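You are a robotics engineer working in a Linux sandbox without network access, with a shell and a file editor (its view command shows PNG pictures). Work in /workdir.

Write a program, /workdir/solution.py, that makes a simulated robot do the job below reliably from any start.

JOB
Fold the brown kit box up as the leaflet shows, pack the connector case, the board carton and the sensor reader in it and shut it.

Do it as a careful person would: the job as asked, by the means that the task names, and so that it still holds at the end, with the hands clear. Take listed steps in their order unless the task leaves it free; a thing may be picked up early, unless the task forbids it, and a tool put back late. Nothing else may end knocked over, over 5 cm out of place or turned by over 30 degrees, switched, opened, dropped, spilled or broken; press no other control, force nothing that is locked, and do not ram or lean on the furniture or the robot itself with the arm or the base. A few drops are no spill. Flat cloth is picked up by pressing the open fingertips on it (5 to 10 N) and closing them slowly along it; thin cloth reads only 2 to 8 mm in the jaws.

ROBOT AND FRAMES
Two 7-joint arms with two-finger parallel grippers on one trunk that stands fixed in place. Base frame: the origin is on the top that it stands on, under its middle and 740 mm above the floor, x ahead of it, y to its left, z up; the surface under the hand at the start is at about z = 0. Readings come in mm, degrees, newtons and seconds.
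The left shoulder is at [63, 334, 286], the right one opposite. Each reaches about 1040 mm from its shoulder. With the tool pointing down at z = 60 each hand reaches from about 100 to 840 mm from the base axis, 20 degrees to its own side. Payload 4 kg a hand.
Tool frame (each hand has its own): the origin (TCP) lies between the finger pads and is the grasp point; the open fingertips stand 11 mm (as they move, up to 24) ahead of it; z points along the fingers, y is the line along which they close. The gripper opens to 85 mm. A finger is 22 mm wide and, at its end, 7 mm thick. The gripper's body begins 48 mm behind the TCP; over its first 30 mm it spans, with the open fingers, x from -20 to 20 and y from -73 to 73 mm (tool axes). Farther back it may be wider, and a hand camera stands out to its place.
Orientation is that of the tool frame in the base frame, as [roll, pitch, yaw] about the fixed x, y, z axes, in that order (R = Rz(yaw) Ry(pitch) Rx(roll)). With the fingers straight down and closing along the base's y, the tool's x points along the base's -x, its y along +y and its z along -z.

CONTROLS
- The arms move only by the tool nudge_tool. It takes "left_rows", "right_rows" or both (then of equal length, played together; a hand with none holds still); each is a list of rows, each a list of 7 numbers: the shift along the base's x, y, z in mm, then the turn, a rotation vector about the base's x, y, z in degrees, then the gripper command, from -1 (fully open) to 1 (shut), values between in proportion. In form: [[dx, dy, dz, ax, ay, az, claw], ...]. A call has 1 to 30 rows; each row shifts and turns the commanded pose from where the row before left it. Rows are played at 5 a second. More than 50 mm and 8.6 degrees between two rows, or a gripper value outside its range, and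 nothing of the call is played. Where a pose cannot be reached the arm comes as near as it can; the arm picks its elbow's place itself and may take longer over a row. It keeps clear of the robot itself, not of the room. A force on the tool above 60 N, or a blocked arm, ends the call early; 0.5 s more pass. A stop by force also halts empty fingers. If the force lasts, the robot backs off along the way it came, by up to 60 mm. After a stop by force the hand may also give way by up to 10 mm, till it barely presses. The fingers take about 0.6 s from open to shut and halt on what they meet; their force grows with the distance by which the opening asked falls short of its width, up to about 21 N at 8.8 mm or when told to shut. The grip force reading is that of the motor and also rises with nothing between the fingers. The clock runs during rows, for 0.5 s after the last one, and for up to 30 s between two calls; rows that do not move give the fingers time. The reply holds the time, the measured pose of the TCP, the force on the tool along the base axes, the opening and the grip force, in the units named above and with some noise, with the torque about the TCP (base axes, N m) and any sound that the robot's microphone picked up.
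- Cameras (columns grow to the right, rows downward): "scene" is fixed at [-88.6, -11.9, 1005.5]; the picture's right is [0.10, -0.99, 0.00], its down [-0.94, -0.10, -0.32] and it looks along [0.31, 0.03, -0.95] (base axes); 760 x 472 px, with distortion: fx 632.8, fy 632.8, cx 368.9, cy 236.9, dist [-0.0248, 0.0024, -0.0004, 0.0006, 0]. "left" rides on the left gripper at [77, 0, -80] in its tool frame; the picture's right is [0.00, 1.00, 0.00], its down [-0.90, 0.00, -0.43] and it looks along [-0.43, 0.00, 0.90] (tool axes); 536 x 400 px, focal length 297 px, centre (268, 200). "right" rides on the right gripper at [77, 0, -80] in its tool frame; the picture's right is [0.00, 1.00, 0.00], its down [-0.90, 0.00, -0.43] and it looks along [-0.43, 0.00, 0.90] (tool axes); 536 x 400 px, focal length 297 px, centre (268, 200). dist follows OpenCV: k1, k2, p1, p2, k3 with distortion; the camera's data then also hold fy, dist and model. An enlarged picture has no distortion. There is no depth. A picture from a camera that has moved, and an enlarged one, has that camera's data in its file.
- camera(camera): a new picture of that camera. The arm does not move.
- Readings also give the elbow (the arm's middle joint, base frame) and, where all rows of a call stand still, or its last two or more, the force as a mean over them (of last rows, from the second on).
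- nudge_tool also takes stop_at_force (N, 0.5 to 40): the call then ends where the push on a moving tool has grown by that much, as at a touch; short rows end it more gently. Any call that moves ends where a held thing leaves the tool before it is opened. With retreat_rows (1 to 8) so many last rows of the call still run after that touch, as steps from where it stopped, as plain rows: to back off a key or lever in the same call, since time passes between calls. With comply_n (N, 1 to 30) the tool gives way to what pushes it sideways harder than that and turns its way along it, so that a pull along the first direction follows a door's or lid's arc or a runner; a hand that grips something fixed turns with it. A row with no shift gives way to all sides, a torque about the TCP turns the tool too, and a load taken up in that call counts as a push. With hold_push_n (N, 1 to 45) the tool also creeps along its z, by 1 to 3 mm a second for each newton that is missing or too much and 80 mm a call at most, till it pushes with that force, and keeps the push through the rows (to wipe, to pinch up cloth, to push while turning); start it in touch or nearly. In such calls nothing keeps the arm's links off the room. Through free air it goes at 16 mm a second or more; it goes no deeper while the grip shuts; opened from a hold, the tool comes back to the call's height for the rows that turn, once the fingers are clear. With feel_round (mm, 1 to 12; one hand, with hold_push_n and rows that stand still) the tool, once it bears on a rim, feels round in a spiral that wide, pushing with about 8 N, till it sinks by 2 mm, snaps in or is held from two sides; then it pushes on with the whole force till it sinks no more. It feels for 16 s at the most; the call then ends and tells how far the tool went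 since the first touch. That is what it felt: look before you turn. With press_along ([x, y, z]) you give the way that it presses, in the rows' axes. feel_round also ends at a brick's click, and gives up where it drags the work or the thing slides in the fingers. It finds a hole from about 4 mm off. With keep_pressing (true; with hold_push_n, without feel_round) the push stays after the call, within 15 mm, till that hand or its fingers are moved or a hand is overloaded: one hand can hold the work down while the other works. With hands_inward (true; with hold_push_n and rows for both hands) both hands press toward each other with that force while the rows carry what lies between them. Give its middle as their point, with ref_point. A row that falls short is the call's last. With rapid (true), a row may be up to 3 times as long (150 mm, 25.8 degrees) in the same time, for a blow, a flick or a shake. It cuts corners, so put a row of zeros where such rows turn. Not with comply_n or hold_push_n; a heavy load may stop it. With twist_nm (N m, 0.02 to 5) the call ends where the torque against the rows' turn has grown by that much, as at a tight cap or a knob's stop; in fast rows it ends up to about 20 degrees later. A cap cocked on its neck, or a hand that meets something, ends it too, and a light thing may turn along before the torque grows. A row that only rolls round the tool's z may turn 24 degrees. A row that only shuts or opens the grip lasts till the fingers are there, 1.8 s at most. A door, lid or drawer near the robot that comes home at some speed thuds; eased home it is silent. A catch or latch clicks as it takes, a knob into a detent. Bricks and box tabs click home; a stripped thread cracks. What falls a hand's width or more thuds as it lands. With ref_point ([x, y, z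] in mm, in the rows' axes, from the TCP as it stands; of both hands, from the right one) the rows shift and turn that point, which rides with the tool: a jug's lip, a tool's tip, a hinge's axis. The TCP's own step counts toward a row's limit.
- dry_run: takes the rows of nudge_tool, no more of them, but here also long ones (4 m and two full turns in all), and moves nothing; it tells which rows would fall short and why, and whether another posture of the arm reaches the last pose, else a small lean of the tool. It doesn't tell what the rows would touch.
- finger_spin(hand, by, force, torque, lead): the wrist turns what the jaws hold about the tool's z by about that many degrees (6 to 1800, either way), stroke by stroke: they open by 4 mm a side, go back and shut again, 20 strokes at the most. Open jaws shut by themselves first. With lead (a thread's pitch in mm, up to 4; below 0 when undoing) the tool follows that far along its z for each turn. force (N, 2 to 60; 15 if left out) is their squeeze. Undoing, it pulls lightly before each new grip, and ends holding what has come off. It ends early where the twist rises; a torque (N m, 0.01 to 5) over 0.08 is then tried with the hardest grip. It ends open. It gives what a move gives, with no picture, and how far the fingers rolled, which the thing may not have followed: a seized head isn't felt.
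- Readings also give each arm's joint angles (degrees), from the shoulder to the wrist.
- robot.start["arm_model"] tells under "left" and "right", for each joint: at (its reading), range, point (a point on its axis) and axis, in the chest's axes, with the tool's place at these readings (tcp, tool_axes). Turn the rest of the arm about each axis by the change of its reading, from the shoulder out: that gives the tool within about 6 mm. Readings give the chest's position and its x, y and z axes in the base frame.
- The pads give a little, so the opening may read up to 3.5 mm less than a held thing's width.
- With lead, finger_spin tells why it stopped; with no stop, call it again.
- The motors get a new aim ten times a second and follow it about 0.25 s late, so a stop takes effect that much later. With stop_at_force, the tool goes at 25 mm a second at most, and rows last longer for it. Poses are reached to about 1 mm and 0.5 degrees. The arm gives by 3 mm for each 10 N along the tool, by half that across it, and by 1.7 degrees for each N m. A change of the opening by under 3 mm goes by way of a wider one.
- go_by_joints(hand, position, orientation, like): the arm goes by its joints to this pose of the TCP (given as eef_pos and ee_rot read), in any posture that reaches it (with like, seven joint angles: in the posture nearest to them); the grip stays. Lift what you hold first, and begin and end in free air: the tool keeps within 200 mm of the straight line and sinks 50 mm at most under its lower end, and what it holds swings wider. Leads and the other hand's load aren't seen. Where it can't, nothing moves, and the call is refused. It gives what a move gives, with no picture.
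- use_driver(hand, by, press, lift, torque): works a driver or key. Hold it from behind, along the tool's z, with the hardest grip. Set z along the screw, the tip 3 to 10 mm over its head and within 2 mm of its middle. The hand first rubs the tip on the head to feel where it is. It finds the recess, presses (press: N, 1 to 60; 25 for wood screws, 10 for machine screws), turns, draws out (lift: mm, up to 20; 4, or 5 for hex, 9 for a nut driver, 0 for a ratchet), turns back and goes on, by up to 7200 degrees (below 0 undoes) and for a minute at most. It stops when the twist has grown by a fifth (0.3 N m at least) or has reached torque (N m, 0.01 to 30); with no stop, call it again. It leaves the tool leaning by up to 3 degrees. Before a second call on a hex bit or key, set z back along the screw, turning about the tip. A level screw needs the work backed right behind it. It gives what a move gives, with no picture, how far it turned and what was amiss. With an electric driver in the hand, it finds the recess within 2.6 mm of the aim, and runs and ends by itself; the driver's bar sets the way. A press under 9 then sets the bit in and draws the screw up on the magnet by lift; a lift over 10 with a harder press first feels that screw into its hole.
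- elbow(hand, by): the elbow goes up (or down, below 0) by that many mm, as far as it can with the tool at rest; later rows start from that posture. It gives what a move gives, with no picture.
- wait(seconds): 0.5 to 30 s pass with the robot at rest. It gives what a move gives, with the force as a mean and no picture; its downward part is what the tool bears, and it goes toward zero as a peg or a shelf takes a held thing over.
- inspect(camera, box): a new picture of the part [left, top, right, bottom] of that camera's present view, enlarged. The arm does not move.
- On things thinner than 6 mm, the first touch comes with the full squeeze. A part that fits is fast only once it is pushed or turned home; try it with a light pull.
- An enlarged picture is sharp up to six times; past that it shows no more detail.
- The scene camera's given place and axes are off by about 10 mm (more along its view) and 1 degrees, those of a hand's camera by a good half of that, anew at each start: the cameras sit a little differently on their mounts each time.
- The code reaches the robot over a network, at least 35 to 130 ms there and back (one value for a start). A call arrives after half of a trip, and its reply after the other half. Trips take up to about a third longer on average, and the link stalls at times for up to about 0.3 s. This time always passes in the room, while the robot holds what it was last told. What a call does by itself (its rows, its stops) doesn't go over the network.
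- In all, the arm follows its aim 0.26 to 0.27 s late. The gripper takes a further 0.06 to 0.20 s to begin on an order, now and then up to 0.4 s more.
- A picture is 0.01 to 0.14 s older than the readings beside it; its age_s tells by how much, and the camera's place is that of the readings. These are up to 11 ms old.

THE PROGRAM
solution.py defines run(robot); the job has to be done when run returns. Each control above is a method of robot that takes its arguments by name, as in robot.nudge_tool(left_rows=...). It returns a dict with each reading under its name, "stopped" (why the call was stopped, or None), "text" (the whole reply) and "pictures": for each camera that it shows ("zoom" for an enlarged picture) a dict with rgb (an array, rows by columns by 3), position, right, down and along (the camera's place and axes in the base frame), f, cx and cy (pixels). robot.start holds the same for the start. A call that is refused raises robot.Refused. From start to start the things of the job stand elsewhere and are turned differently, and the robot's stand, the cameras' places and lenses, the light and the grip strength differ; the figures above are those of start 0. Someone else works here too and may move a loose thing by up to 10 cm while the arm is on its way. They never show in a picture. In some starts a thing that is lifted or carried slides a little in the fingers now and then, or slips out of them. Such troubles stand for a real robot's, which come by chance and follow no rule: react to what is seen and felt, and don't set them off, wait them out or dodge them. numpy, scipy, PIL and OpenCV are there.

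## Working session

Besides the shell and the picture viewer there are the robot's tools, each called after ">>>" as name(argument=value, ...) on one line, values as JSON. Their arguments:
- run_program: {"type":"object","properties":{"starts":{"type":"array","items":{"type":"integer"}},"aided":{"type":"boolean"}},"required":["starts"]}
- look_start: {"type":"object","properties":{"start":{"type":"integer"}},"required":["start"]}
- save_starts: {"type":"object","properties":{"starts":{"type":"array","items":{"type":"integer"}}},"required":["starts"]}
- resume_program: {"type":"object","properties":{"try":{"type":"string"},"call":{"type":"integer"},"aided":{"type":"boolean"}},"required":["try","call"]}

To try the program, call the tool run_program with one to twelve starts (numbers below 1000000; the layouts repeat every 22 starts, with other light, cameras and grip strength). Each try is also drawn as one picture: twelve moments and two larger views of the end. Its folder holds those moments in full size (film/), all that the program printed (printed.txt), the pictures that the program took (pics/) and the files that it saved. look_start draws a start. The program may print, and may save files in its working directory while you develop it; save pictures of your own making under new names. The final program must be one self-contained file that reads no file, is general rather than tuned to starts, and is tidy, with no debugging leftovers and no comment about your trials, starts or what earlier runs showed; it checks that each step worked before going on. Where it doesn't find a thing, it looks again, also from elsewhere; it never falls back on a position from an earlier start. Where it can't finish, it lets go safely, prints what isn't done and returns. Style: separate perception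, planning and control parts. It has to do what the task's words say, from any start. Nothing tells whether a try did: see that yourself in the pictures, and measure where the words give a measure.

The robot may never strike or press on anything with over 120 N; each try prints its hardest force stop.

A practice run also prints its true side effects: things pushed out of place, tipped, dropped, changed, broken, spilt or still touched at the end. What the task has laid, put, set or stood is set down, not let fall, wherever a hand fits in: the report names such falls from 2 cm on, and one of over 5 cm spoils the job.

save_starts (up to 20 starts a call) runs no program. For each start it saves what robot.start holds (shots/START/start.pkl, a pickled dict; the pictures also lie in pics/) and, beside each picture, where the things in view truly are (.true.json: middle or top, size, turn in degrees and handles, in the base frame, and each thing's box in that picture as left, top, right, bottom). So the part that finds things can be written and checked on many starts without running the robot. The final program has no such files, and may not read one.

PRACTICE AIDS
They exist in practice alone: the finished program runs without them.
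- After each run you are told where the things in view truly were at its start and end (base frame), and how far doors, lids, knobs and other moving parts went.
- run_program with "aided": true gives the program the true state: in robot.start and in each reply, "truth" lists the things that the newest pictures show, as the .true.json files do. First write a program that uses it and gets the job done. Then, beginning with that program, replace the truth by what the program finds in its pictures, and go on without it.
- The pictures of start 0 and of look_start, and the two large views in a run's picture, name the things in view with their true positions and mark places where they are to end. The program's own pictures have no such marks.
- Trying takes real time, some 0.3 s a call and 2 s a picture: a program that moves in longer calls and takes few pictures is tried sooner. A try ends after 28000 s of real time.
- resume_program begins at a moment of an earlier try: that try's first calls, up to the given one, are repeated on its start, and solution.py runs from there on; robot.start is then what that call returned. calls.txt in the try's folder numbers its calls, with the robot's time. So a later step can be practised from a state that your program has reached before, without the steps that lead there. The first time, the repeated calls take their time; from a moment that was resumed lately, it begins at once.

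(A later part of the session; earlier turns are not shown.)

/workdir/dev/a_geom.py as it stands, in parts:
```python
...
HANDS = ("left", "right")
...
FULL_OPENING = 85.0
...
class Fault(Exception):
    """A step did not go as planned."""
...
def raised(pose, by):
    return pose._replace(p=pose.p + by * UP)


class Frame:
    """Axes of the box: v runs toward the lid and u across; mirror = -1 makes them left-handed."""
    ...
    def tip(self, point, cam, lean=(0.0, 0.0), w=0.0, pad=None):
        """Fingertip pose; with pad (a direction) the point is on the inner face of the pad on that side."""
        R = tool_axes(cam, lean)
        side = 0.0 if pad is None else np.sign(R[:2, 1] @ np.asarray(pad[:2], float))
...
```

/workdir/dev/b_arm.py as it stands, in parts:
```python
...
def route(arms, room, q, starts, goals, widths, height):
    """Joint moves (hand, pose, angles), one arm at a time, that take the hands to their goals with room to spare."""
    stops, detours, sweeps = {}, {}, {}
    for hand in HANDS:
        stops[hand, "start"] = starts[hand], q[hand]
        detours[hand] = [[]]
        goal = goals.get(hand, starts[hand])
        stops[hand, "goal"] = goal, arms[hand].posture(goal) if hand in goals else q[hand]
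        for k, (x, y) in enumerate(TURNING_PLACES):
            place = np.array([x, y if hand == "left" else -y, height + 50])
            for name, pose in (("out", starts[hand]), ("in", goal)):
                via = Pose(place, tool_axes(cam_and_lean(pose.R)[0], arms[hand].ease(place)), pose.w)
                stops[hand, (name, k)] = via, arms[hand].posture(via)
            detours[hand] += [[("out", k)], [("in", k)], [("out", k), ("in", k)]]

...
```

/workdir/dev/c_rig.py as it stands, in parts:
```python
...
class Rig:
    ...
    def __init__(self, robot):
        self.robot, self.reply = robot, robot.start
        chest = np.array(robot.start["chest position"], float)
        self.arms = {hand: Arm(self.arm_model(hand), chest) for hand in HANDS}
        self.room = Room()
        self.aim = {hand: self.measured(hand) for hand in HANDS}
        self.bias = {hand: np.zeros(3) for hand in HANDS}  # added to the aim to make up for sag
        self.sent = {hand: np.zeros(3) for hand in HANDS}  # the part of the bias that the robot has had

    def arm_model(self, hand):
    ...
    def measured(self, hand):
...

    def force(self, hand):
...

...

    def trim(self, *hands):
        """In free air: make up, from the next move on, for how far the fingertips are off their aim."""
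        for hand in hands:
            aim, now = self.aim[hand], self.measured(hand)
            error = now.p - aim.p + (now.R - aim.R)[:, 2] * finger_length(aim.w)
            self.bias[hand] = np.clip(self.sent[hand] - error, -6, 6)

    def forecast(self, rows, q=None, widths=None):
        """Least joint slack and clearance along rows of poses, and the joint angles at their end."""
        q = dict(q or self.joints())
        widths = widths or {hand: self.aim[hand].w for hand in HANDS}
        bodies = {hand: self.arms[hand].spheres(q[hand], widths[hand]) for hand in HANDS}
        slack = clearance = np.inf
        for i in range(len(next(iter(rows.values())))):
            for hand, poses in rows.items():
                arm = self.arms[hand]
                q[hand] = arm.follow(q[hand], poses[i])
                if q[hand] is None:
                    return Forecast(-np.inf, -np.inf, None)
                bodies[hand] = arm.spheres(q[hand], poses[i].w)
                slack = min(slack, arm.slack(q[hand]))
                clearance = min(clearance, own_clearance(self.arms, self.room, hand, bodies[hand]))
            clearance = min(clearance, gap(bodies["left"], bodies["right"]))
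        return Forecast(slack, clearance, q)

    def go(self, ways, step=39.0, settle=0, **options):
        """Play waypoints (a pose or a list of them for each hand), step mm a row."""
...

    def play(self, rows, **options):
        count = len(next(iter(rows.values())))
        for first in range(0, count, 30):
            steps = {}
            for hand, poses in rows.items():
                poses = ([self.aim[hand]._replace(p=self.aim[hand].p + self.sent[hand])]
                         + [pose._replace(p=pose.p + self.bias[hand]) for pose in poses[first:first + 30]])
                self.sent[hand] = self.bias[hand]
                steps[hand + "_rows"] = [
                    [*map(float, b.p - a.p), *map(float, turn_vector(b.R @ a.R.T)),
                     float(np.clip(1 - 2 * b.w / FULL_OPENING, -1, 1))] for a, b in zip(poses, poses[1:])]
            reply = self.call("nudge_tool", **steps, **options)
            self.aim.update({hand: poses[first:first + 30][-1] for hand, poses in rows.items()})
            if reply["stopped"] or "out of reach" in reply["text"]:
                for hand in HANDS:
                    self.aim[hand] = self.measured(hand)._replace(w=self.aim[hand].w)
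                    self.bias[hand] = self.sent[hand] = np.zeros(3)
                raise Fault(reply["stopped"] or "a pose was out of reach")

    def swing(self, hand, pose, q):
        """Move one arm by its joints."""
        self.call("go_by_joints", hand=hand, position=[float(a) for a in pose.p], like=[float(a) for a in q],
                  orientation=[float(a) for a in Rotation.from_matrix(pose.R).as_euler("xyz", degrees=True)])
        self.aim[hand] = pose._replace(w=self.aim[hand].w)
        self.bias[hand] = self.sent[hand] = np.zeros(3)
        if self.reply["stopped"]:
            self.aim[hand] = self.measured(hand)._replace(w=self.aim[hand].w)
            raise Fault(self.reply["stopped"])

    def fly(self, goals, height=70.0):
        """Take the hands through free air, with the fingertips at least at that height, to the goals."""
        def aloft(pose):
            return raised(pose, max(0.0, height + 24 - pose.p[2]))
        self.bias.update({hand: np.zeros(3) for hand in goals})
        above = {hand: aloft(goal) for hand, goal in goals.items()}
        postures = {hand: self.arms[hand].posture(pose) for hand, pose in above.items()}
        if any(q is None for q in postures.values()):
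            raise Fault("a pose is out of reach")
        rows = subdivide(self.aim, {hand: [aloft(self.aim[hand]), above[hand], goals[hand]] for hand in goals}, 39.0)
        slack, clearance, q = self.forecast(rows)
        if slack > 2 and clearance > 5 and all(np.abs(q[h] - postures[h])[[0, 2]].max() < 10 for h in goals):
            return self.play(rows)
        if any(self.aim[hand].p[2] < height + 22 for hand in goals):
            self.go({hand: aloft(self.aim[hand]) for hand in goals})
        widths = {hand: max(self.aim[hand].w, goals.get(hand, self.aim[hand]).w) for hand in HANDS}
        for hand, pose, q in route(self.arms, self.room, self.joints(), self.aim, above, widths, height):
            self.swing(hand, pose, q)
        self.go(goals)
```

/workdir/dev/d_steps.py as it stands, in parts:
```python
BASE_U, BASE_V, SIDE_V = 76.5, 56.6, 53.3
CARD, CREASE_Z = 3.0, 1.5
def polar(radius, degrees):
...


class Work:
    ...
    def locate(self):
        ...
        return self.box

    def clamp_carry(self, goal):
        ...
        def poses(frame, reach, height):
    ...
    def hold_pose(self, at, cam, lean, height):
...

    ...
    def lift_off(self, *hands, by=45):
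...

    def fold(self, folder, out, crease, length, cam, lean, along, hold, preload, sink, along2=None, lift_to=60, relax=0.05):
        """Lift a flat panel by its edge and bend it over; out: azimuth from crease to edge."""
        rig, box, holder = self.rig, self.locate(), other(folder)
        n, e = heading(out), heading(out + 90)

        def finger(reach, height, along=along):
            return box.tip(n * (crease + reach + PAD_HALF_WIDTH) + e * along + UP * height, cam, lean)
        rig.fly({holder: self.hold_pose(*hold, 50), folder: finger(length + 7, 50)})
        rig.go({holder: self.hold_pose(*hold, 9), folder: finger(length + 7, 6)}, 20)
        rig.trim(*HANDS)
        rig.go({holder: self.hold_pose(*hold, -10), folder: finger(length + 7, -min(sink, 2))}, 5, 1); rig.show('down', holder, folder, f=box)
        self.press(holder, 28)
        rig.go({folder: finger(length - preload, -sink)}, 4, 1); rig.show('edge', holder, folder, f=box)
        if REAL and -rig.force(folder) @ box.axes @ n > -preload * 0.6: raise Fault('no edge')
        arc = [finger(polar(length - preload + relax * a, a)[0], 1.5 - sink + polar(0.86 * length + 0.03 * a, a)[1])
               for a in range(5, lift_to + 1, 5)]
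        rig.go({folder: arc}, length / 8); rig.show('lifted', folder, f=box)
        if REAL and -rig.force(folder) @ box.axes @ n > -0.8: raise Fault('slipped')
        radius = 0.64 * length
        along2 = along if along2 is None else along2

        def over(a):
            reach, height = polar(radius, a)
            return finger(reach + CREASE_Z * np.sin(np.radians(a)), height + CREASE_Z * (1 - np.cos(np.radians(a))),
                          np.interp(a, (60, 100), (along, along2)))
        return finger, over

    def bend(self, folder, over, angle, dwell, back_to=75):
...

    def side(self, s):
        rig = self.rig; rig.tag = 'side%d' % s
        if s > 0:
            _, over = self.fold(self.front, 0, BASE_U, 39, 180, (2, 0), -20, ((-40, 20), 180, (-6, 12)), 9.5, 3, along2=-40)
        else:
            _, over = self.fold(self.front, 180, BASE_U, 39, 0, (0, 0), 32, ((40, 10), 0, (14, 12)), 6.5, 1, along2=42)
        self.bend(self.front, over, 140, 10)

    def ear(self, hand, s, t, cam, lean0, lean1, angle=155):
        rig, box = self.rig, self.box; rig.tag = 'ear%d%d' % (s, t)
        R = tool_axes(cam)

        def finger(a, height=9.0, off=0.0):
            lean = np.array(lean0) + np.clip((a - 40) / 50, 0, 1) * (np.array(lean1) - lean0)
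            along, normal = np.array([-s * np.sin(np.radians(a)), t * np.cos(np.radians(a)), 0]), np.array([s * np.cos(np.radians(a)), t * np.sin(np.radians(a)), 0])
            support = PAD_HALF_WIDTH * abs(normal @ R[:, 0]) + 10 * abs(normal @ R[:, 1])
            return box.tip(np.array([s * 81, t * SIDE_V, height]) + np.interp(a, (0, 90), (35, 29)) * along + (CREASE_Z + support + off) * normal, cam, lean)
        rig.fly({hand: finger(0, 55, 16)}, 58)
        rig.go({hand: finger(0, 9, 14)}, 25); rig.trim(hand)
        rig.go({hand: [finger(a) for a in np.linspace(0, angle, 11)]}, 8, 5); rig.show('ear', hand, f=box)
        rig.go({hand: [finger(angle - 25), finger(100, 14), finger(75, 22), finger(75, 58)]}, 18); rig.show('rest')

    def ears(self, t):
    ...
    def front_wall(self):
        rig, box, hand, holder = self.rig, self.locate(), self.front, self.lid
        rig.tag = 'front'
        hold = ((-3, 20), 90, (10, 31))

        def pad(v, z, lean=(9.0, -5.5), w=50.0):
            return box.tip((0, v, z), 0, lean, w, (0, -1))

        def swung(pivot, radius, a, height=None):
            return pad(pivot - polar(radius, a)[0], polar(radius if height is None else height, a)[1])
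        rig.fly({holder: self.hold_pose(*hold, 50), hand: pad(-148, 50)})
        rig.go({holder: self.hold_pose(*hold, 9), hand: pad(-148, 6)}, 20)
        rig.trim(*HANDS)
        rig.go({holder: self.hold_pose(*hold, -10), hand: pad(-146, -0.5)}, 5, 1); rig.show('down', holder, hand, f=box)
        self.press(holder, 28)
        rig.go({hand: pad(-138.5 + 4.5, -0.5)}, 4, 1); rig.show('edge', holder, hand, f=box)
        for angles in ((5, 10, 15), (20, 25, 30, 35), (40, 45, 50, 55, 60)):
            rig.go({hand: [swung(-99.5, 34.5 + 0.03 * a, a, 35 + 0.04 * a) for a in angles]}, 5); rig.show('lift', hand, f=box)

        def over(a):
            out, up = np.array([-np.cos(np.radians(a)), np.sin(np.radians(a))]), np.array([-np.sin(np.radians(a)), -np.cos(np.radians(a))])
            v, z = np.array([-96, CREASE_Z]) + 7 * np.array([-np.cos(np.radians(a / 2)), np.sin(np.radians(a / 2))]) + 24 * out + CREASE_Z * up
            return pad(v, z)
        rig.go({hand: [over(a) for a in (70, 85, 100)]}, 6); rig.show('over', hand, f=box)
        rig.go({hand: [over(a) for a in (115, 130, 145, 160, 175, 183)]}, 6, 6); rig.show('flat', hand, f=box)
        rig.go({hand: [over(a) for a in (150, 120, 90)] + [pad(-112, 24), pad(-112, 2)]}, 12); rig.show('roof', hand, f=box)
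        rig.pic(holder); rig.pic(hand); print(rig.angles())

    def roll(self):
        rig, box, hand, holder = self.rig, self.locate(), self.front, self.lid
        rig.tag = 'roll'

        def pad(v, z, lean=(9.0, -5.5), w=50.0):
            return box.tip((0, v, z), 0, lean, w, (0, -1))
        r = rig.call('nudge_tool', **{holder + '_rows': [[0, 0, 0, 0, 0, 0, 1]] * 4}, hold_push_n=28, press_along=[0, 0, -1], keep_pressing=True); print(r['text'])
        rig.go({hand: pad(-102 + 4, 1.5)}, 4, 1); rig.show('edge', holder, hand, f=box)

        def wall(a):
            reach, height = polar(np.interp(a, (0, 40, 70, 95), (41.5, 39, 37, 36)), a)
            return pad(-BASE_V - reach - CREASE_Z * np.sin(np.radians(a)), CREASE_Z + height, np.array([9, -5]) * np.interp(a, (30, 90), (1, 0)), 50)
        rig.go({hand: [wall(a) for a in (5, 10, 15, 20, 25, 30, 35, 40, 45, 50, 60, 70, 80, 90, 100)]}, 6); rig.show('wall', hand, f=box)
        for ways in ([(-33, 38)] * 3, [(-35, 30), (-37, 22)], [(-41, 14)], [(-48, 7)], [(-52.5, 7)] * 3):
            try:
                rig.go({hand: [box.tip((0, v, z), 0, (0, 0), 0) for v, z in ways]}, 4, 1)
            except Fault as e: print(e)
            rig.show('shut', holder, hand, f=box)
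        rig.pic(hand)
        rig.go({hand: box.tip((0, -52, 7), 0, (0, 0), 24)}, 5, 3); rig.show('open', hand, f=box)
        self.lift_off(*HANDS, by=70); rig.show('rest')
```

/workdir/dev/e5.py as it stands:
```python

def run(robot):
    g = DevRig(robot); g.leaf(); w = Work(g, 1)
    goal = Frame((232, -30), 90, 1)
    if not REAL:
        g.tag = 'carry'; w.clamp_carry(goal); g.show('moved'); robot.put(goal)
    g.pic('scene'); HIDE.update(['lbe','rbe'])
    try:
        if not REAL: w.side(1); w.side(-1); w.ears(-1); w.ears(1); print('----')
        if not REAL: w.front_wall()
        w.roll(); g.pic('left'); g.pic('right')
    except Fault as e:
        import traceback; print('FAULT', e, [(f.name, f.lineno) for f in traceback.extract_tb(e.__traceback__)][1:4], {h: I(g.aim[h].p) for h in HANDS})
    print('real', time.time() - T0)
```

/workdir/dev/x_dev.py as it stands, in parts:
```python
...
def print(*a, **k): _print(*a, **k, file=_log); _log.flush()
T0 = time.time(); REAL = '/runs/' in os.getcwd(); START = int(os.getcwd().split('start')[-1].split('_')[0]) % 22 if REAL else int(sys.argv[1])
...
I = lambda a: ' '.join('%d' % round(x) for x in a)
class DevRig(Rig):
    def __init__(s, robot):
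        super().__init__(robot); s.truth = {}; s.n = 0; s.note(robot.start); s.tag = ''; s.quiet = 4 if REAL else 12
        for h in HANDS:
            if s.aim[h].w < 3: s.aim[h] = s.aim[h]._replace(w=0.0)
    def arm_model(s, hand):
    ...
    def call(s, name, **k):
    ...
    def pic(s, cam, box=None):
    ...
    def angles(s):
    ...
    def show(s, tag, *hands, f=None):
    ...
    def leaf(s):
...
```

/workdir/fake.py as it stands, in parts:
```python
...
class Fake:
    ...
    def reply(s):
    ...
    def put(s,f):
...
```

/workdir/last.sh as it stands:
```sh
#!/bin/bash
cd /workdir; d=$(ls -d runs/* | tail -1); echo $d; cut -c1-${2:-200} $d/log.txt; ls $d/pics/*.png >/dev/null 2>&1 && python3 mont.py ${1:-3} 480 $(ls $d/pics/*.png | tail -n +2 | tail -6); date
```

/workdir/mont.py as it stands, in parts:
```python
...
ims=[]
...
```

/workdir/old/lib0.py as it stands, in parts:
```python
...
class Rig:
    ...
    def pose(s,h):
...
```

View /workdir/v/a.png

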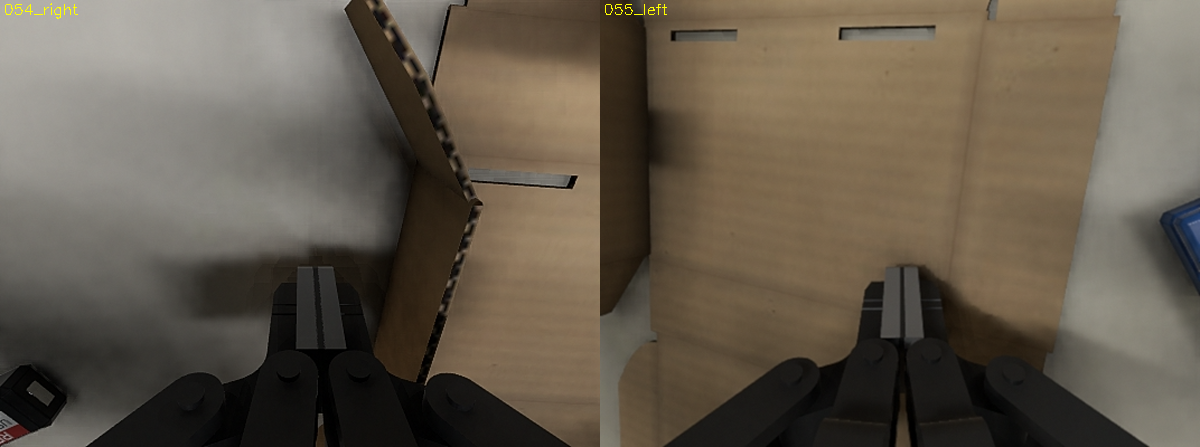

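```bash
cd /workdir; python3 - <<'E'
s=open('dev/d_steps.py').read()
s=s.replace("self.bend(self.front, over, 140, 10)","self.bend(self.front, over, 166, 10)")
s=s.replace("radius = 0.64 * length","radius = 0.7 * length")
s=s.replace("rig.fly({hand: finger(0, 55, 16)}, 58)\n        rig.go({hand: finger(0, 9, 14)}, 25); rig.trim(hand)\n        rig.go({hand: [finger(a) for a in np.linspace(0, angle, 11)]}, 8, 5)",
 "rig.fly({hand: finger(-10, 55, 18)}, 58)\n        rig.go({hand: finger(-10, 9, 18)}, 25); rig.trim(hand)\n        rig.go({hand: [finger(a) for a in np.linspace(-10, angle, 12)]}, 8, 5)")
s=s.replace("box.tip(np.array([s * 81, t * SIDE_V, height])","box.tip(np.array([s * 78, t * SIDE_V, height])")
i=s.index("        for angles in ((5, 10, 15), (20, 25, 30, 35)")
j=s.index("        rig.pic(holder); rig.pic(hand); print(rig.angles())")
s=s[:i]+'''        rig.go({hand: [swung(-96, 38 + 0.02 * a, a, 39) for a in range(5, 51, 5)]}, 5); rig.show('lift', hand, f=box)
        rig.go({hand: [pad(-132, 22), pad(-140, 14), pad(-140, 8)]}, 8, 1); rig.show('back', hand, f=box)

        def edge(a, below):
            reach, height = polar(42.5, a)
            return pad(-96 - reach - CREASE_Z * np.sin(np.radians(a)) + 2, CREASE_Z + height - below)
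        rig.go({hand: [edge(a, np.interp(a, (25, 90), (11, 8))) for a in (25, 35, 45, 55, 65, 75, 85, 95)]}, 6); rig.show('up', hand, f=box)

        def over(a, radius=24):
            out, up = np.array([-np.cos(np.radians(a)), np.sin(np.radians(a))]), np.array([-np.sin(np.radians(a)), -np.cos(np.radians(a))])
            v, z = np.array([-96, CREASE_Z]) + 7 * np.array([-np.cos(np.radians(a / 2)), np.sin(np.radians(a / 2))]) + radius * out + CREASE_Z * up
            return pad(v, z)
        rig.go({hand: [over(a, 21) for a in (105, 120)]}, 6); rig.show('over', hand, f=box)
        rig.go({hand: [over(a, 20) for a in (135, 150, 165, 178, 186)]}, 6, 6); rig.show('flat', hand, f=box)
        rig.go({hand: [over(a) for a in (150, 120, 90)] + [pad(-112, 24), pad(-112, 2)]}, 12); rig.show('roof', hand, f=box)
'''+s[j:]
s=s.replace("        rig.pic(holder); rig.pic(hand); print(rig.angles())\n","")
s=s.replace("keep_pressing=True); print(r['text'])","keep_pressing=True)")
s=s.replace("50, 60, 70, 80, 90, 100)]}, 6); rig.show('wall', hand, f=box)","50, 60, 70, 80, 90, 97)]}, 6); rig.show('wall', hand, f=box); rig.pic(hand)")
s=s.replace("for ways in ([(-33, 38)] * 3, [(-35, 30), (-37, 22)], [(-41, 14)], [(-48, 7)], [(-52.5, 7)] * 3):","for ways in ([(-35, 35)] * 3, [(-36, 27)], [(-37, 19)], [(-41, 11)], [(-48, 5)], [(-52.5, 5)] * 3, [(-52.5, -3)]):")
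s=s.replace("box.tip((0, -52, 7), 0, (0, 0), 24)","box.tip((0, -50, 7), 0, (0, 0), 45)")
open('dev/d_steps.py','w').write(s)
open('dev/e5.py','w').write('''
def run(robot):
    g = DevRig(robot); g.leaf(); w = Work(g, 1)
    goal = Frame((232, -30), 90, 1)
    if not REAL:
        g.tag = 'carry'; w.clamp_carry(goal); g.show('moved'); robot.put(goal)
    g.pic('scene')
    try:
        print('----')
        w.side(1); w.side(-1); w.ears(-1); w.ears(1); HIDE.update(['lbe','rbe'])
        w.front_wall(); w.roll(); g.pic('left'); g.pic('right')
    except Fault as e:
        import traceback; print('FAULT', e, [(f.name, f.lineno) for f in traceback.extract_tb(e.__traceback__)][1:4], {h: I(g.aim[h].p) for h in HANDS})
    print('real', time.time() - T0)
''')
E
./mk.sh a_geom.py b_arm.py c_rig.py x_dev.py d_steps.py e5.py; python3 fake.py 6 | sed -n '/----/,$p' | cut -c1-200
```

```text
----
  swing side1 l 190 -5 94 | 72 21 2 133 3 12 107 | dq 0 dt 3.0
  swing side1 r 366 -50 94 | 41 32 0 108 -2 42 140 | dq 0 dt 3.0
  !side1 #16 clear 9 slack 8 | l 72 35 3 137 3 -5 107 | r 41 40 -1 111 -2 30 140 left-post row3 3 6
  !side1 #21 clear 10 slack 9 | l 72 27 3 135 3 5 107 | r 44 28 0 114 -2 39 137 left-post row0 3 6
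  swing side-1 l 270 140 120 | 42 15 0 131 0 33 138 | dq 0 dt 3.0
  swing side-1 r 98 -62 94 | 82 18 0 136 0 26 -81 | dq 0 dt 3.0
  swing side-1 l 278 -15 94 | 39 32 -7 112 -23 40 -26 | dq 0 dt 3.0
  !side-1 #27 clear 9 slack 6 | l 37 40 -9 114 -25 30 -22 | r 82 30 0 139 0 10 -81 right-post row2 9 6
  !side-1 #28 clear 9 slack 6 | l 37 43 -10 115 -26 27 -21 | r 82 32 0 139 0 9 -81 right-post row0 9 6
  swing ear1-1 r 236 -136 94 | 42 21 4 132 -16 35 -114 | dq 0 dt 3.0
  swing ear1-1 l 117 58 94 | 89 19 4 134 13 27 -97 | dq 0 dt 3.0
  !ear-11 #53 clear 10 slack 8 | l 92 31 7 137 16 14 -101 left-post row1 2 6
  swing ear11 l 350 52 82 | 39 34 -1 108 -5 44 -126 | dq 0 dt 3.0
  swing front l 270 140 120 | 42 15 0 131 0 33 -132 | dq 0 dt 3.0
  swing front l 233 2 94 | 2 39 -49 136 -31 4 -99 | dq 0 dt 3.0
  swing front r 235 -155 94 | 41 19 10 137 -24 32 -9 | dq 0 dt 3.0
  !front #67 clear 9 slack 5 | l 4 52 -47 137 -28 -9 -96 | r 33 31 0 140 -36 17 3 right-leaf/lamp row2
  !front #68 clear 5 slack 5 | l 4 56 -47 137 -26 -13 -95 | r 32 33 -1 140 -37 15 3 right-leaf/lamp row3
  !front #69 clear 8 slack 5 | r 35 33 0 139 -37 16 1 right-leaf/lamp row0
  !roll #78 clear -4 slack 11 | r 73 29 21 129 -24 25 -33 l-r row18 2 9
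  !roll #80 clear 1 slack 15 | r 73 28 21 130 -24 25 -32 l-r row0 2 9
  !roll #81 clear 7 slack 14 | r 72 30 20 131 -25 23 -31 l-r row0 2 9
  !roll #82 clear 8 slack 14 | r 70 31 18 131 -26 21 -30 l-r row0 2 9
  !roll #83 clear 11 slack 13 | r 69 32 17 132 -27 19 -28 l-r row0 2 9
real 4.402172803878784
sim time 181
```

>>> resume_program(try="018_start6", call=8, aided=true)

```text
start 6: the program ran to its end; ended at 52 s after 9 calls; force stops 0; side effects: kit box is still touched; picture: runs/026_start6/film.png
truly, at the start (base frame, mm): brown kit box middle [146.0, 22.0, 2.0], turned -80.0 degrees; connector case middle [3.0, 176.0, 9.0], turned -16.0 degrees; brown kit box inside top [147.0, 22.0, 3.0], turned -80.0 degrees; board carton middle [238.0, 309.0, 9.0], turned 127.0 degrees; sensor reader middle [267.0, -304.0, 9.0], turned -68.0 degrees; box leaflet middle [483.0, -78.0, 133.0], turned -97.0 degrees; brown kit box right lid wing middle [308.0, -38.0, 2.0], turned to 0.0 degrees (shut 90.0, open 0.0); brown kit box lid flap middle [357.0, 57.0, 2.0], turned to 0.0 degrees (shut 90.0, open 0.0); brown kit box lid middle [291.0, 46.0, 2.0], turned to -0.0 degrees (shut 90.0, open 0.0); brown kit box right back ear middle [236.0, -60.0, 2.0], turned to 0.0 degrees (shut 90.0, open 0.0); brown kit box back wall middle [221.0, 35.0, 2.0], turned to -0.0 degrees (shut 90.0, open 0.0); brown kit box left lid wing middle [279.0, 132.0, 2.0], turned to 0.0 degrees (shut 90.0, open 0.0); brown kit box right side middle [162.0, -73.0, 2.0], turned to 0.0 degrees (shut 90.0, open 0.0); hub hood middle [245.0, 725.0, 40.0], turned -90.0 degrees; brown kit box left back ear middle [204.0, 129.0, 2.0], turned to 0.0 degrees (shut 90.0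, open 0.0)
truly, at the end (base frame, mm): brown kit box middle [233.0, -31.0, 1.0], turned 0.0 degrees; connector case middle [3.0, 176.0, 9.0], turned -16.0 degrees; brown kit box inside top [233.0, -29.0, 3.0], turned 0.0 degrees; board carton middle [238.0, 309.0, 9.0], turned 127.0 degrees; sensor reader middle [267.0, -304.0, 9.0], turned -68.0 degrees; brown kit box right side middle [328.0, -32.0, 7.0], turned to 16.1 degrees (shut 90.0, open 0.0); brown kit box left side middle [136.0, -30.0, 2.0], turned to 0.3 degrees (shut 90.0, open 0.0); brown kit box back wall middle [233.0, 45.0, 2.0], turned to 0.2 degrees (shut 90.0, open 0.0); brown kit box right front ear middle [327.0, -109.0, 7.0], turned to 0.0 degrees (shut 90.0, open 0.0); brown kit box left back ear middle [137.0, 45.0, 2.0], turned to 0.2 degrees (shut 90.0, open 0.0); brown kit box right back ear middle [328.0, 44.0, 7.0], turned to 0.2 degrees (shut 90.0, open 0.0); brown kit box front wall middle [232.0, -107.0, 2.0], turned to 0.0 degrees (shut 90.0, open 0.0); brown kit box left front ear middle [136.0, -108.0, 2.0], turned to 0.1 degrees (shut 90.0, open 0.0); brown kit box lid middle [234.0, 116.0, 2.0], turned to -0.0 degrees (shut 90.0, open 0.0); brown kit box wall top middle [232.0, -130.0, 2.0], turned to 0.0 degrees (shut 90.0, open 0.0); brown kit box left lid wing middle [148.0, 119.0, 2.0], turned to 0.3 degrees (shut 90.0, open 0.0)
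truly, parts that move: brown kit box right lid wing turns from 90 (shut) to 0 (open) degrees: 0 at the start, 0 to 0.1 on the way, 0.1 at the end; brown kit box lid flap turns from 90 (shut) to 0 (open) degrees: 0 at the start, 0 to 0.1 on the way, 0.1 at the end; brown kit box lid turns from 90 (shut) to 0 (open) degrees: -0 at the start, -0 to -0 on the way, -0 at the end; brown kit box right back ear turns from 90 (shut) to 0 (open) degrees: 0 at the start, 0 to 0.2 on the way, 0.2 at the end; brown kit box back wall turns from 90 (shut) to 0 (open) degrees: -0 at the start, -0 to 0.2 on the way, 0.2 at the end; brown kit box left lid wing turns from 90 (shut) to 0 (open) degrees: 0 at the start, 0 to 0.3 on the way, 0.3 at the end; brown kit box right side turns from 90 (shut) to 0 (open) degrees: 0 at the start, 0 to 16.1 on the way, 16.1 at the end; brown kit box left back ear turns from 90 (shut) to 0 (open) degrees: 0 at the start, 0 to 0.2 on the way, 0.2 at the end
```

```bash
cd /workdir; ./last.sh
```

```text
runs/026_start6
----
down #7 t=46 l e[-0.1  0.3 10.9] F[ 2.3  5.9 29.6] w0 r e[ 0.2 -0.8  1.9] F[-0.2  0.7  2.8] w0  | 233 -31 2 y0 t0
edge #8 t=48 l e[-0.2  0.2 10.9] F[ 2.5  7.  29.1] w0 r e[ 8.9 -0.8  2.9] F[ 9.1 -0.9  2. ] w0  | 233 -31 2 y0 t0
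lifted #9 t=52 r e[ 0.1 -0.3  0.7] F[-0.2  0.2  0.5] w0 rs=16 | 233 -31 1 y0 t0
FAULT slipped [('side', 604), ('fold', 585)] {'left': '191 -6 16', 'right': '338 -51 53'}
real 46.846476554870605
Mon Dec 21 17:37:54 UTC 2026Traceback (most recent call last):
  File "/workdir/mont.py", line 8, in <module>
    H=max(i.shape[0] for i in ims)
ValueError: max() iterable argument is empty
```

```bash
cd /workdir; python3 - <<'E'
s=open('dev/d_steps.py').read()
i=s.index("        arc = [finger(polar(length - preload + relax")
j=s.index("        radius = 0.7 * length")
s=s[:i]+'''        self.raise_edge(folder, finger, length, preload, sink); rig.show('lifted', folder, f=box)
        if REAL and -rig.force(folder) @ box.axes @ n > -0.8: raise Fault('slipped')
'''+s[j:]
s=s.replace("    def fold(self, folder,",'''    def raise_edge(self, hand, finger, length, preload, sink, to=60):
        first = [finger(polar(length, a)[0] - preload, 1 - sink + polar(0.9 * length, a)[1]) for a in range(5, 30, 5)]
        top = polar(0.9 * length, 25)[1]
        self.rig.go({hand: first + [finger(length + 2, top - 6), finger(length + 3, 0.5 - sink / 2)]}, 6); self.rig.show('first', hand, f=self.box)
        start = polar(length, 13)[1] + sink / 2
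        self.rig.go({hand: [finger(polar(length, a)[0] - preload * np.interp(a, (13, 60), (0.9, 0.35)), polar(length, a)[1] - start)
                            for a in [13, *range(20, to + 1, 8)]]}, 6)

    def fold(self, folder,''')
open('dev/d_steps.py','w').write(s)
E
./mk.sh a_geom.py b_arm.py c_rig.py x_dev.py d_steps.py e5.py; python3 fake.py 6 | tail -1
```

```text
sim time 185
```

>>> resume_program(try="018_start6", call=8, aided=true)

```text
start 6: the program ran to its end; ended at 224 s after 84 calls; force stops 0; side effects: none; picture: runs/027_start6/film.png
truly, at the start (base frame, mm): brown kit box middle [146.0, 22.0, 2.0], turned -80.0 degrees; connector case middle [3.0, 176.0, 9.0], turned -16.0 degrees; brown kit box inside top [147.0, 22.0, 3.0], turned -80.0 degrees; board carton middle [238.0, 309.0, 9.0], turned 127.0 degrees; sensor reader middle [267.0, -304.0, 9.0], turned -68.0 degrees; box leaflet middle [483.0, -78.0, 133.0], turned -97.0 degrees; brown kit box right lid wing middle [308.0, -38.0, 2.0], turned to 0.0 degrees (shut 90.0, open 0.0); brown kit box lid flap middle [357.0, 57.0, 2.0], turned to 0.0 degrees (shut 90.0, open 0.0); brown kit box lid middle [291.0, 46.0, 2.0], turned to -0.0 degrees (shut 90.0, open 0.0); brown kit box right back ear middle [236.0, -60.0, 2.0], turned to 0.0 degrees (shut 90.0, open 0.0); brown kit box back wall middle [221.0, 35.0, 2.0], turned to -0.0 degrees (shut 90.0, open 0.0); brown kit box left lid wing middle [279.0, 132.0, 2.0], turned to 0.0 degrees (shut 90.0, open 0.0); brown kit box right side middle [162.0, -73.0, 2.0], turned to 0.0 degrees (shut 90.0, open 0.0); hub hood middle [245.0, 725.0, 40.0], turned -90.0 degrees; brown kit box left back ear middle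 [204.0, 129.0, 2.0], turned to 0.0 degrees (shut 90.0, open 0.0)
truly, at the end (base frame, mm): brown kit box middle [238.0, -30.0, 2.0], turned 2.0 degrees; connector case middle [3.0, 176.0, 9.0], turned -16.0 degrees; brown kit box inside top [238.0, -28.0, 3.0], turned 2.0 degrees; board carton middle [238.0, 309.0, 9.0], turned 127.0 degrees; sensor reader middle [267.0, -304.0, 9.0], turned -68.0 degrees; brown kit box inner wall middle [242.0, -128.0, 27.0], turned to 6.0 degrees (shut 90.0, open 0.0); brown kit box left back ear middle [177.0, 25.0, 26.0], turned to 80.6 degrees (shut 90.0, open 0.0); brown kit box right back ear middle [298.0, 29.0, 27.0], turned to 81.2 degrees (shut 90.0, open 0.0); brown kit box left front ear middle [182.0, -87.0, 26.0], turned to 85.1 degrees (shut 90.0, open 0.0); brown kit box right front ear middle [301.0, -87.0, 27.0], turned to 75.4 degrees (shut 90.0, open 0.0); brown kit box back wall middle [236.0, 46.0, 2.0], turned to 0.2 degrees (shut 90.0, open 0.0); brown kit box front wall middle [241.0, -106.0, 2.0], turned to -0.0 degrees (shut 90.0, open 0.0); brown kit box wall top middle [242.0, -126.0, 5.0], turned to 79.4 degrees (shut 90.0, open 0.0); brown kit box left side middle [157.0, -33.0, 21.0], turned to 75.7 degrees (shut 90.0, open 0.0); brown kit box right side middle [321.0, -27.0, 20.0], turned to 71.4 degrees (shut 90.0, open 0.0); brown kit box lid middle [234.0, 117.0, 2.0], turned to 0.0 degrees (shut 90.0, open 0.0)
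truly, parts that move: brown kit box right lid wing turns from 90 (shut) to 0 (open) degrees: 0 at the start, 0 to 0.5 on the way, 0.5 at the end; brown kit box lid flap turns from 90 (shut) to 0 (open) degrees: 0 at the start, 0 to 0.1 on the way, 0.1 at the end; brown kit box lid turns from 90 (shut) to 0 (open) degrees: -0 at the start, -0 to 0.1 on the way, 0 at the end; brown kit box right back ear turns from 90 (shut) to 0 (open) degrees: 0 at the start, -27 to 151.9 on the way, 81.2 at the end; brown kit box back wall turns from 90 (shut) to 0 (open) degrees: -0 at the start, -0.1 to 0.3 on the way, 0.2 at the end; brown kit box left lid wing turns from 90 (shut) to 0 (open) degrees: 0 at the start, 0 to 0.3 on the way, 0.3 at the end; brown kit box right side turns from 90 (shut) to 0 (open) degrees: 0 at the start, 0 to 145.9 on the way, 71.4 at the end; brown kit box left back ear turns from 90 (shut) to 0 (open) degrees: 0 at the start, -32.5 to 151.4 on the way, 80.6 at the end
```

```bash
cd /workdir; ./last.sh
```

```text
runs/027_start6
----
down #7 t=46 l e[ 0.5  0.8 10.8] F[ 2.8  6.4 31.8] w0 r e[ 0.2 -0.4  1.9] F[-0.6  1.8  1.7] w0  | 233 -31 2 y0 t0
edge #8 t=48 l e[ 0.4  0.8 10.8] F[ 1.8  7.2 31.7] w0 r e[ 8.9 -1.3  2.8] F[ 9.8 -2.2  5.3] w0  | 233 -31 2 y0 t0
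first #9 t=51 r e[0.4 0.  0.9] F[ 0.1  0.1 -0.9] w0 rs=5 | 233 -31 1 y0 t0
lifted #10 t=54 r e[ 3.2 -0.1  1.1] F[4.3 1.1 3.5] w0 rs=60 | 233 -31 1 y0 t0
over #11 t=59 r e[4.2 0.4 6.4] F[ 4.5 -3.1 14.5] w0 rbe=-27 rfe=-27 rs=146 | 232 -31 1 y0 t0
rest #13 t=62 rbe=-10 rfe=-10 rs=79 | 232 -31 2 y0 t0
down #20 t=91 l e[-0.8 -0.3 11.2] F[-3.   5.4 26.1] w0 r e[0.2 0.7 0.9] F[ 0.3 -0.8  3.2] w0 rbe=-10 rfe=-10 rs=79 | 232 -31 2 y0 t0
edge #21 t=93 l e[-0.5 -0.4 11.2] F[-2.9  5.1 25.5] w0 r e[-5.4 -0.6  0.9] F[-14.1   0.8   4.8] w0 rbe=-10 rfe=-10 rs=79 | 233 -32 2 y0 t0
first #22 t=95 r e[-0.3  0.5  0.2] F[ 0.3 -0.5  0.4] w0 ls=5 rbe=-10 rfe=-10 rs=79 | 234 -33 1 y0 t0
lifted #23 t=98 r e[-3.7 -0.1  0.7] F[-6.3 -0.3  2.4] w0 ls=54 rbe=-10 rfe=-10 rs=79 | 234 -33 1 y1 t0
over #24 t=103 r e[-1.4  0.9  6.4] F[-3.3 -1.9 15.8] w0 lbe=-32 lfe=-32 ls=148 rbe=-10 rfe=-10 rs=79 | 235 -33 1 y1 t0
rest #26 t=106 lbe=-12 lfe=-13 ls=80 rbe=-10 rfe=-10 rs=79 | 235 -33 2 y1 t0
  !ear-1-1 #32 clear 26 slack 3 | r 64 31 -5 133 18 18 -85 right-post row0 23 13
ear #32 t=119 r e[-1.2  1.1  1.7] F[ 0.6 -0.5  1.2] w0 lbe=-12 lfe=159 ls=75 rbe=-10 | 239 -30 2 y2 t0
rest #33 t=121 lbe=-12 lfe=85 ls=74 rbe=-10 | 239 -30 2 y2 t0
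ear #36 t=132 r e[-0.8  0.1 -0.6] F[-0.5 -0.7  0. ] w0 lbe=-12 rbe=-10 rfe=142 rs=77 | 239 -30 2 y2 t0
rest #37 t=133 lbe=-12 rbe=-10 rfe=75 rs=70 | 239 -30 2 y2 t0
ear #47 t=152 l e[-0.8 -0.3  0.9] F[0.1 0.8 0.2] w0 lbe=151 lfe=85 ls=77 rbe=-10 rfe=75 rs=70 | 239 -30 2 y2 t0
rest #48 t=154 lbe=81 lfe=85 ls=76 rbe=-10 rfe=75 rs=70 | 239 -30 2 y2 t0
ear #52 t=165 l e[-0.5 -1.1 -0.8] F[ 0.3  0.6 -0.5] w0 lbe=81 lfe=85 ls=76 rbe=152 rfe=75 rs=74 | 239 -30 2 y2 t0
rest #53 t=167 lbe=81 lfe=85 ls=76 rbe=81 rfe=75 rs=72 | 239 -30 2 y2 t0
  !front #61 clear 1 slack 7 | l 4 56 -46 137 -21 -14 -102 | r 32 33 -1 138 -33 17 2 right-leaf/lamp row3
down #61 t=184 l e[-0.2 -0.5 11.1] F[-0.8  1.4 28.3] w0 r e[-0.2 -0.1  0.5] F[ 0.1 -2.1  3.2] w51 lfe=85 ls=76 rfe=75 rs=72 | 239 -30 1 y2 t0
edge #62 t=186 l e[-0.2 -0.4 11.1] F[ 1.9  0.8 28.5] w0 r e[ 0.  -3.5  0. ] F[  2.6 -10.9   4.9] w52 lfe=85 ls=76 rfe=75 rs=72 | 239 -30 1 y2 t0
lift #63 t=189 r e[-0.  -3.7 -0.5] F[ 1.2 -9.3  4.7] w52 iw=19 lfe=85 ls=76 rfe=75 rs=72 wt=28 | 239 -30 1 y2 t0
back #64 t=190 r e[0.1 0.7 0.1] F[-0.3  0.5 -0.1] w50 iw=6 lfe=85 ls=76 rfe=75 rs=72 wt=10 | 239 -30 1 y2 t0
up #65 t=194 r e[-0.8 -2.  -0.4] F[ 1.7 -3.3  0.4] w51 fw=11 iw=17 lfe=85 ls=76 rfe=75 rs=72 wt=69 | 239 -30 1 y2 t0
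over #66 t=196 r e[-0.9 -2.2 -0.6] F[ 0.3 -4.5  2.5] w51 iw=14 lfe=85 ls=76 rfe=75 rs=72 wt=85 | 239 -30 1 y2 t0
flat #67 t=199 r e[-0.2  0.8  2.5] F[ 0.4 -0.4  4.9] w51 iw=13 lfe=98 ls=76 rfe=98 rs=72 wt=148 | 239 -30 1 y2 t0
roof #68 t=201 r e[ 0.3  0.7 -0.3] F[-0.6  0.6  0.4] w50 iw=6 lfe=85 ls=76 rfe=75 rs=71 wt=80 | 239 -30 1 y2 t0
edge #70 t=204 l e[-0.2 -0.2 11.1] F[ 1.3  1.4 28. ] w0 r e[ 0.7  0.7 -0.2] F[-0.  -0.8  0.2] w51 iw=6 lfe=85 ls=76 rfe=75 rs=71 wt=80 | 239 -30 1 y2 t0
  !roll #71 clear -3 slack 12 | r 70 29 19 129 -22 25 -32 l-r row18 2 9
wall #71 t=209 r e[-0.2 -2.8  0.2] F[ 1.5 -6.1  0.1] w50 iw=6 lfe=85 ls=76 rfe=75 rs=71 wt=80 | 238 -30 1 y2 t0
  !roll #73 clear 4 slack 16 | r 70 28 19 129 -21 25 -32 l-r row0 2 9
shut #73 t=211 l e[-0.  -0.2 11.1] F[ 1.3  1.3 28.8] w0 r e[-0.7  0.2 -0.2] F[0.  0.8 0.5] w0 iw=6 lfe=85 ls=76 rfe=75 rs=71 wt=80 | 238 -30 1 y2 t0
shut #74 t=212 l e[-0.1 -0.2 11.1] F[ 1.3  0.9 28.2] w0 r e[-0.5  0.8 -0.1] F[-0.6 -0.7 -0.1] w0 iw=6 lfe=85 ls=76 rfe=75 rs=71 wt=80 | 238 -30 1 y2 t0
shut #75 t=214 l e[-0.1 -0.2 11.1] F[ 0.7  0.6 29.4] w0 r e[-0.8 -0.3 -0.1] F[ 0.3 -0.   0.5] w0 iw=6 lfe=85 ls=76 rfe=75 rs=71 wt=80 | 238 -30 1 y2 t0
shut #76 t=215 l e[-0.1 -0.2 11.1] F[ 0.6  0.1 28.2] w0 r e[-0.7  0.5 -0.8] F[0.4 0.7 0.2] w0 iw=6 lfe=85 ls=76 rfe=75 rs=71 wt=80 | 238 -30 1 y2 t0
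shut #77 t=217 l e[-0.1 -0.2 11.1] F[ 0.8  0.3 28. ] w0 r e[-1.2  0.6 -0.5] F[ 0.1 -0.2  0.6] w0 iw=6 lfe=85 ls=76 rfe=75 rs=71 wt=80 | 238 -30 1 y2 t0
shut #78 t=219 l e[-0.1 -0.2 11.1] F[ 1.2  0.3 29. ] w0 r e[-1.   0.9 -0.3] F[0.1 0.3 0.2] w0 iw=6 lfe=85 ls=76 rfe=75 rs=71 wt=80 | 238 -30 1 y2 t0
shut #79 t=220 l e[-0.1 -0.2 11.1] F[ 0.9  0.7 29.2] w0 r e[-1.   1.   5.5] F[-1.8 -1.7 14.4] w0 iw=6 lfe=85 ls=76 rfe=75 rs=71 wt=80 | 238 -30 1 y2 t0
open #81 t=222 r e[-0.2  0.5 -0.1] F[-0.4  1.  -0.4] w45 iw=6 lfe=85 ls=76 rfe=75 rs=71 wt=79 | 238 -30 1 y2 t0
rest #82 t=223 iw=6 lfe=85 ls=76 rfe=75 rs=71 wt=79 | 238 -30 2 y2 t0
real 321.33865785598755
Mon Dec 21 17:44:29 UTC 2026
```

```bash
cd /workdir
python3 - <<'E'
s=open('dev/d_steps.py').read()
i=s.index("    def roll(self):")
s=s[:i]+'''    def keep(self, hand, force):
        claw = 1 - 2 * self.rig.aim[hand].w / FULL_OPENING
        self.rig.call('nudge_tool', **{hand + '_rows': [[0, 0, 0, 0, 0, 0, claw]] * 5}, hold_push_n=force, press_along=[0, 0, -1], keep_pressing=True)

    def roll(self):
        rig, box, hand, holder = self.rig, self.locate(), self.front, self.lid
        rig.tag = 'roll'

        def pad(reach, z, lean=(9.0, -5.5), w=54.0):
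            return box.tip((0, -BASE_V - reach, z), 0, lean, w, (0, -1))
        rig.go({hand: [pad(50, 0), pad(41 - 5, -0.5)]}, 4, 1); rig.show('edge', holder, hand, f=box)
        self.raise_edge(hand, pad, 41, 5, 0.5); rig.show('lifted', hand, f=box)

        def wall(a, radius=31):
            reach, height = polar(radius, a)
            return pad(reach + CREASE_Z * np.sin(np.radians(a)), CREASE_Z + height, np.array([9, -5]) * np.interp(a, (30, 90), (1, 0)))
        rig.go({hand: [wall(70), wall(85)]}, 6, 1); rig.show('wall', hand, f=box)
        rig.go({hand: [wall(60), pad(40, 18)]}, 8); rig.show('back', hand, f=box)

        def press(z, w):
            return box.tip((0, 58, z), 90, (0, 15), w)
        rig.go({holder: [raised(rig.aim[holder], 20), self.hold_pose((0, 35), 90, (5, 25), 50), press(58, 0)]}, 20)
        rig.go({holder: press(56, 85)}, 20, 3); rig.trim(holder)
        rig.go({holder: press(36, 85)}, 5, 1); rig.show('ears', holder, f=box); rig.pic(holder)
        rig.go({holder: [press(32, 78), press(28, 72), press(24, 66)]}, 5, 2); rig.show('ears', holder, f=box)
        self.keep(holder, 15); rig.show('kept', holder, f=box); rig.pic(holder)
        rig.go({hand: [wall(a) for a in (45, 60, 75, 85, 96)]}, 6, 1); rig.show('wall', hand, f=box); rig.pic(hand)
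        for ways in ([(-33, 30)] * 3, [(-34, 23)], [(-36, 16)], [(-40, 9)], [(-47, 5)], [(-52.5, 5)] * 3, [(-52.5, -3)]):
            try:
                rig.go({hand: [box.tip((0, v, z), 0, (0, 0), 0) for v, z in ways]}, 4, 1)
            except Fault as e: print(e)
            rig.show('shut', holder, hand, f=box)
        rig.pic(hand)
        rig.go({hand: box.tip((0, -50, 7), 0, (0, 0), 55)}, 5, 3); rig.show('open', hand, f=box)
        self.lift_off(*HANDS, by=70); rig.show('rest')
'''
open('dev/d_steps.py','w').write(s)
s=open('dev/e5.py').read()
s=s.replace("""        print('----')
        w.side(1); w.side(-1); w.ears(-1); w.ears(1); HIDE.update(['lbe','rbe'])
        w.front_wall(); w.roll();""","""        if not REAL: w.side(1); w.side(-1); w.ears(-1); w.ears(1); w.front_wall()
        print('----')
        w.roll();""")
open('dev/e5.py','w').write(s)
E
./mk.sh a_geom.py b_arm.py c_rig.py x_dev.py d_steps.py e5.py; python3 fake.py 6 | sed -n '/----/,$p' | cut -c1-200; sed -n 75,78p runs/027_start6/calls.txt
```

```text
----
  !roll #81 clear 0 slack 14 | r 71 29 19 130 -26 24 -30 l-r row3 2 9
  !roll #82 clear 7 slack 11 | r 45 30 5 134 -35 23 -8 l-r row0 2 9
  !roll #90 clear 4 slack 12 | r 73 30 20 130 -25 24 -32 l-r row10 2 9
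  !roll #92 clear 8 slack 15 | r 72 29 20 130 -25 24 -31 l-r row0 2 9
real 4.7016987800598145
sim time 199
75 198.8 s nudge_tool
76 201.3 s nudge_tool
77 202.8 s nudge_tool
78 204.5 s nudge_tool
```

```bash
cd /workdir; python3 - <<'E'
s=open('dev/c_rig.py').read()
s=s.replace('''        self.bias = {hand: np.zeros(3) for hand in HANDS}  # added to the aim to make up for sag
        self.sent = {hand: np.zeros(3) for hand in HANDS}  # the part of the bias that the robot has had
''','')
i=s.index("    def trim(self"); j=s.index("    def forecast(")
s=s[:i]+'''    def trim(self, *hands):
        """Count the next rows from where the hands truly are, which makes up for the arms' sag."""
        for hand in hands:
            self.aim[hand] = self.measured(hand)._replace(w=self.aim[hand].w)

'''+s[j:]
s=s.replace('''                poses = ([self.aim[hand]._replace(p=self.aim[hand].p + self.sent[hand])]
                         + [pose._replace(p=pose.p + self.bias[hand]) for pose in poses[first:first + 30]])
                self.sent[hand] = self.bias[hand]
''','''                poses = [self.aim[hand]] + poses[first:first + 30]
''')
s=s.replace('''                for hand in HANDS:
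                    self.aim[hand] = self.measured(hand)._replace(w=self.aim[hand].w)
                    self.bias[hand] = self.sent[hand] = np.zeros(3)
''','''                self.trim(*HANDS)
''')
s=s.replace('''        self.bias[hand] = self.sent[hand] = np.zeros(3)
        if self.reply["stopped"]:
            self.aim[hand] = self.measured(hand)._replace(w=self.aim[hand].w)
''','''        if self.reply["stopped"]:
            self.trim(hand)
''')
s=s.replace("        self.bias.update({hand: np.zeros(3) for hand in goals})\n","")
open('dev/c_rig.py','w').write(s)
s=open('dev/x_dev.py').read()
s=s.replace("            if s.aim[h].w < 3:","            if s.force(h)[2] > 15: s.aim[h] = raised(s.aim[h], -s.force(h)[2] / 2.55)\n            if s.aim[h].w < 3:")
open('dev/x_dev.py','w').write(s)
E
grep -n "bias\|sent" dev/*.py; ./mk.sh a_geom.py b_arm.py c_rig.py x_dev.py d_steps.py e5.py; python3 fake.py 6 | tail -1
```

```text
sim time 199
```

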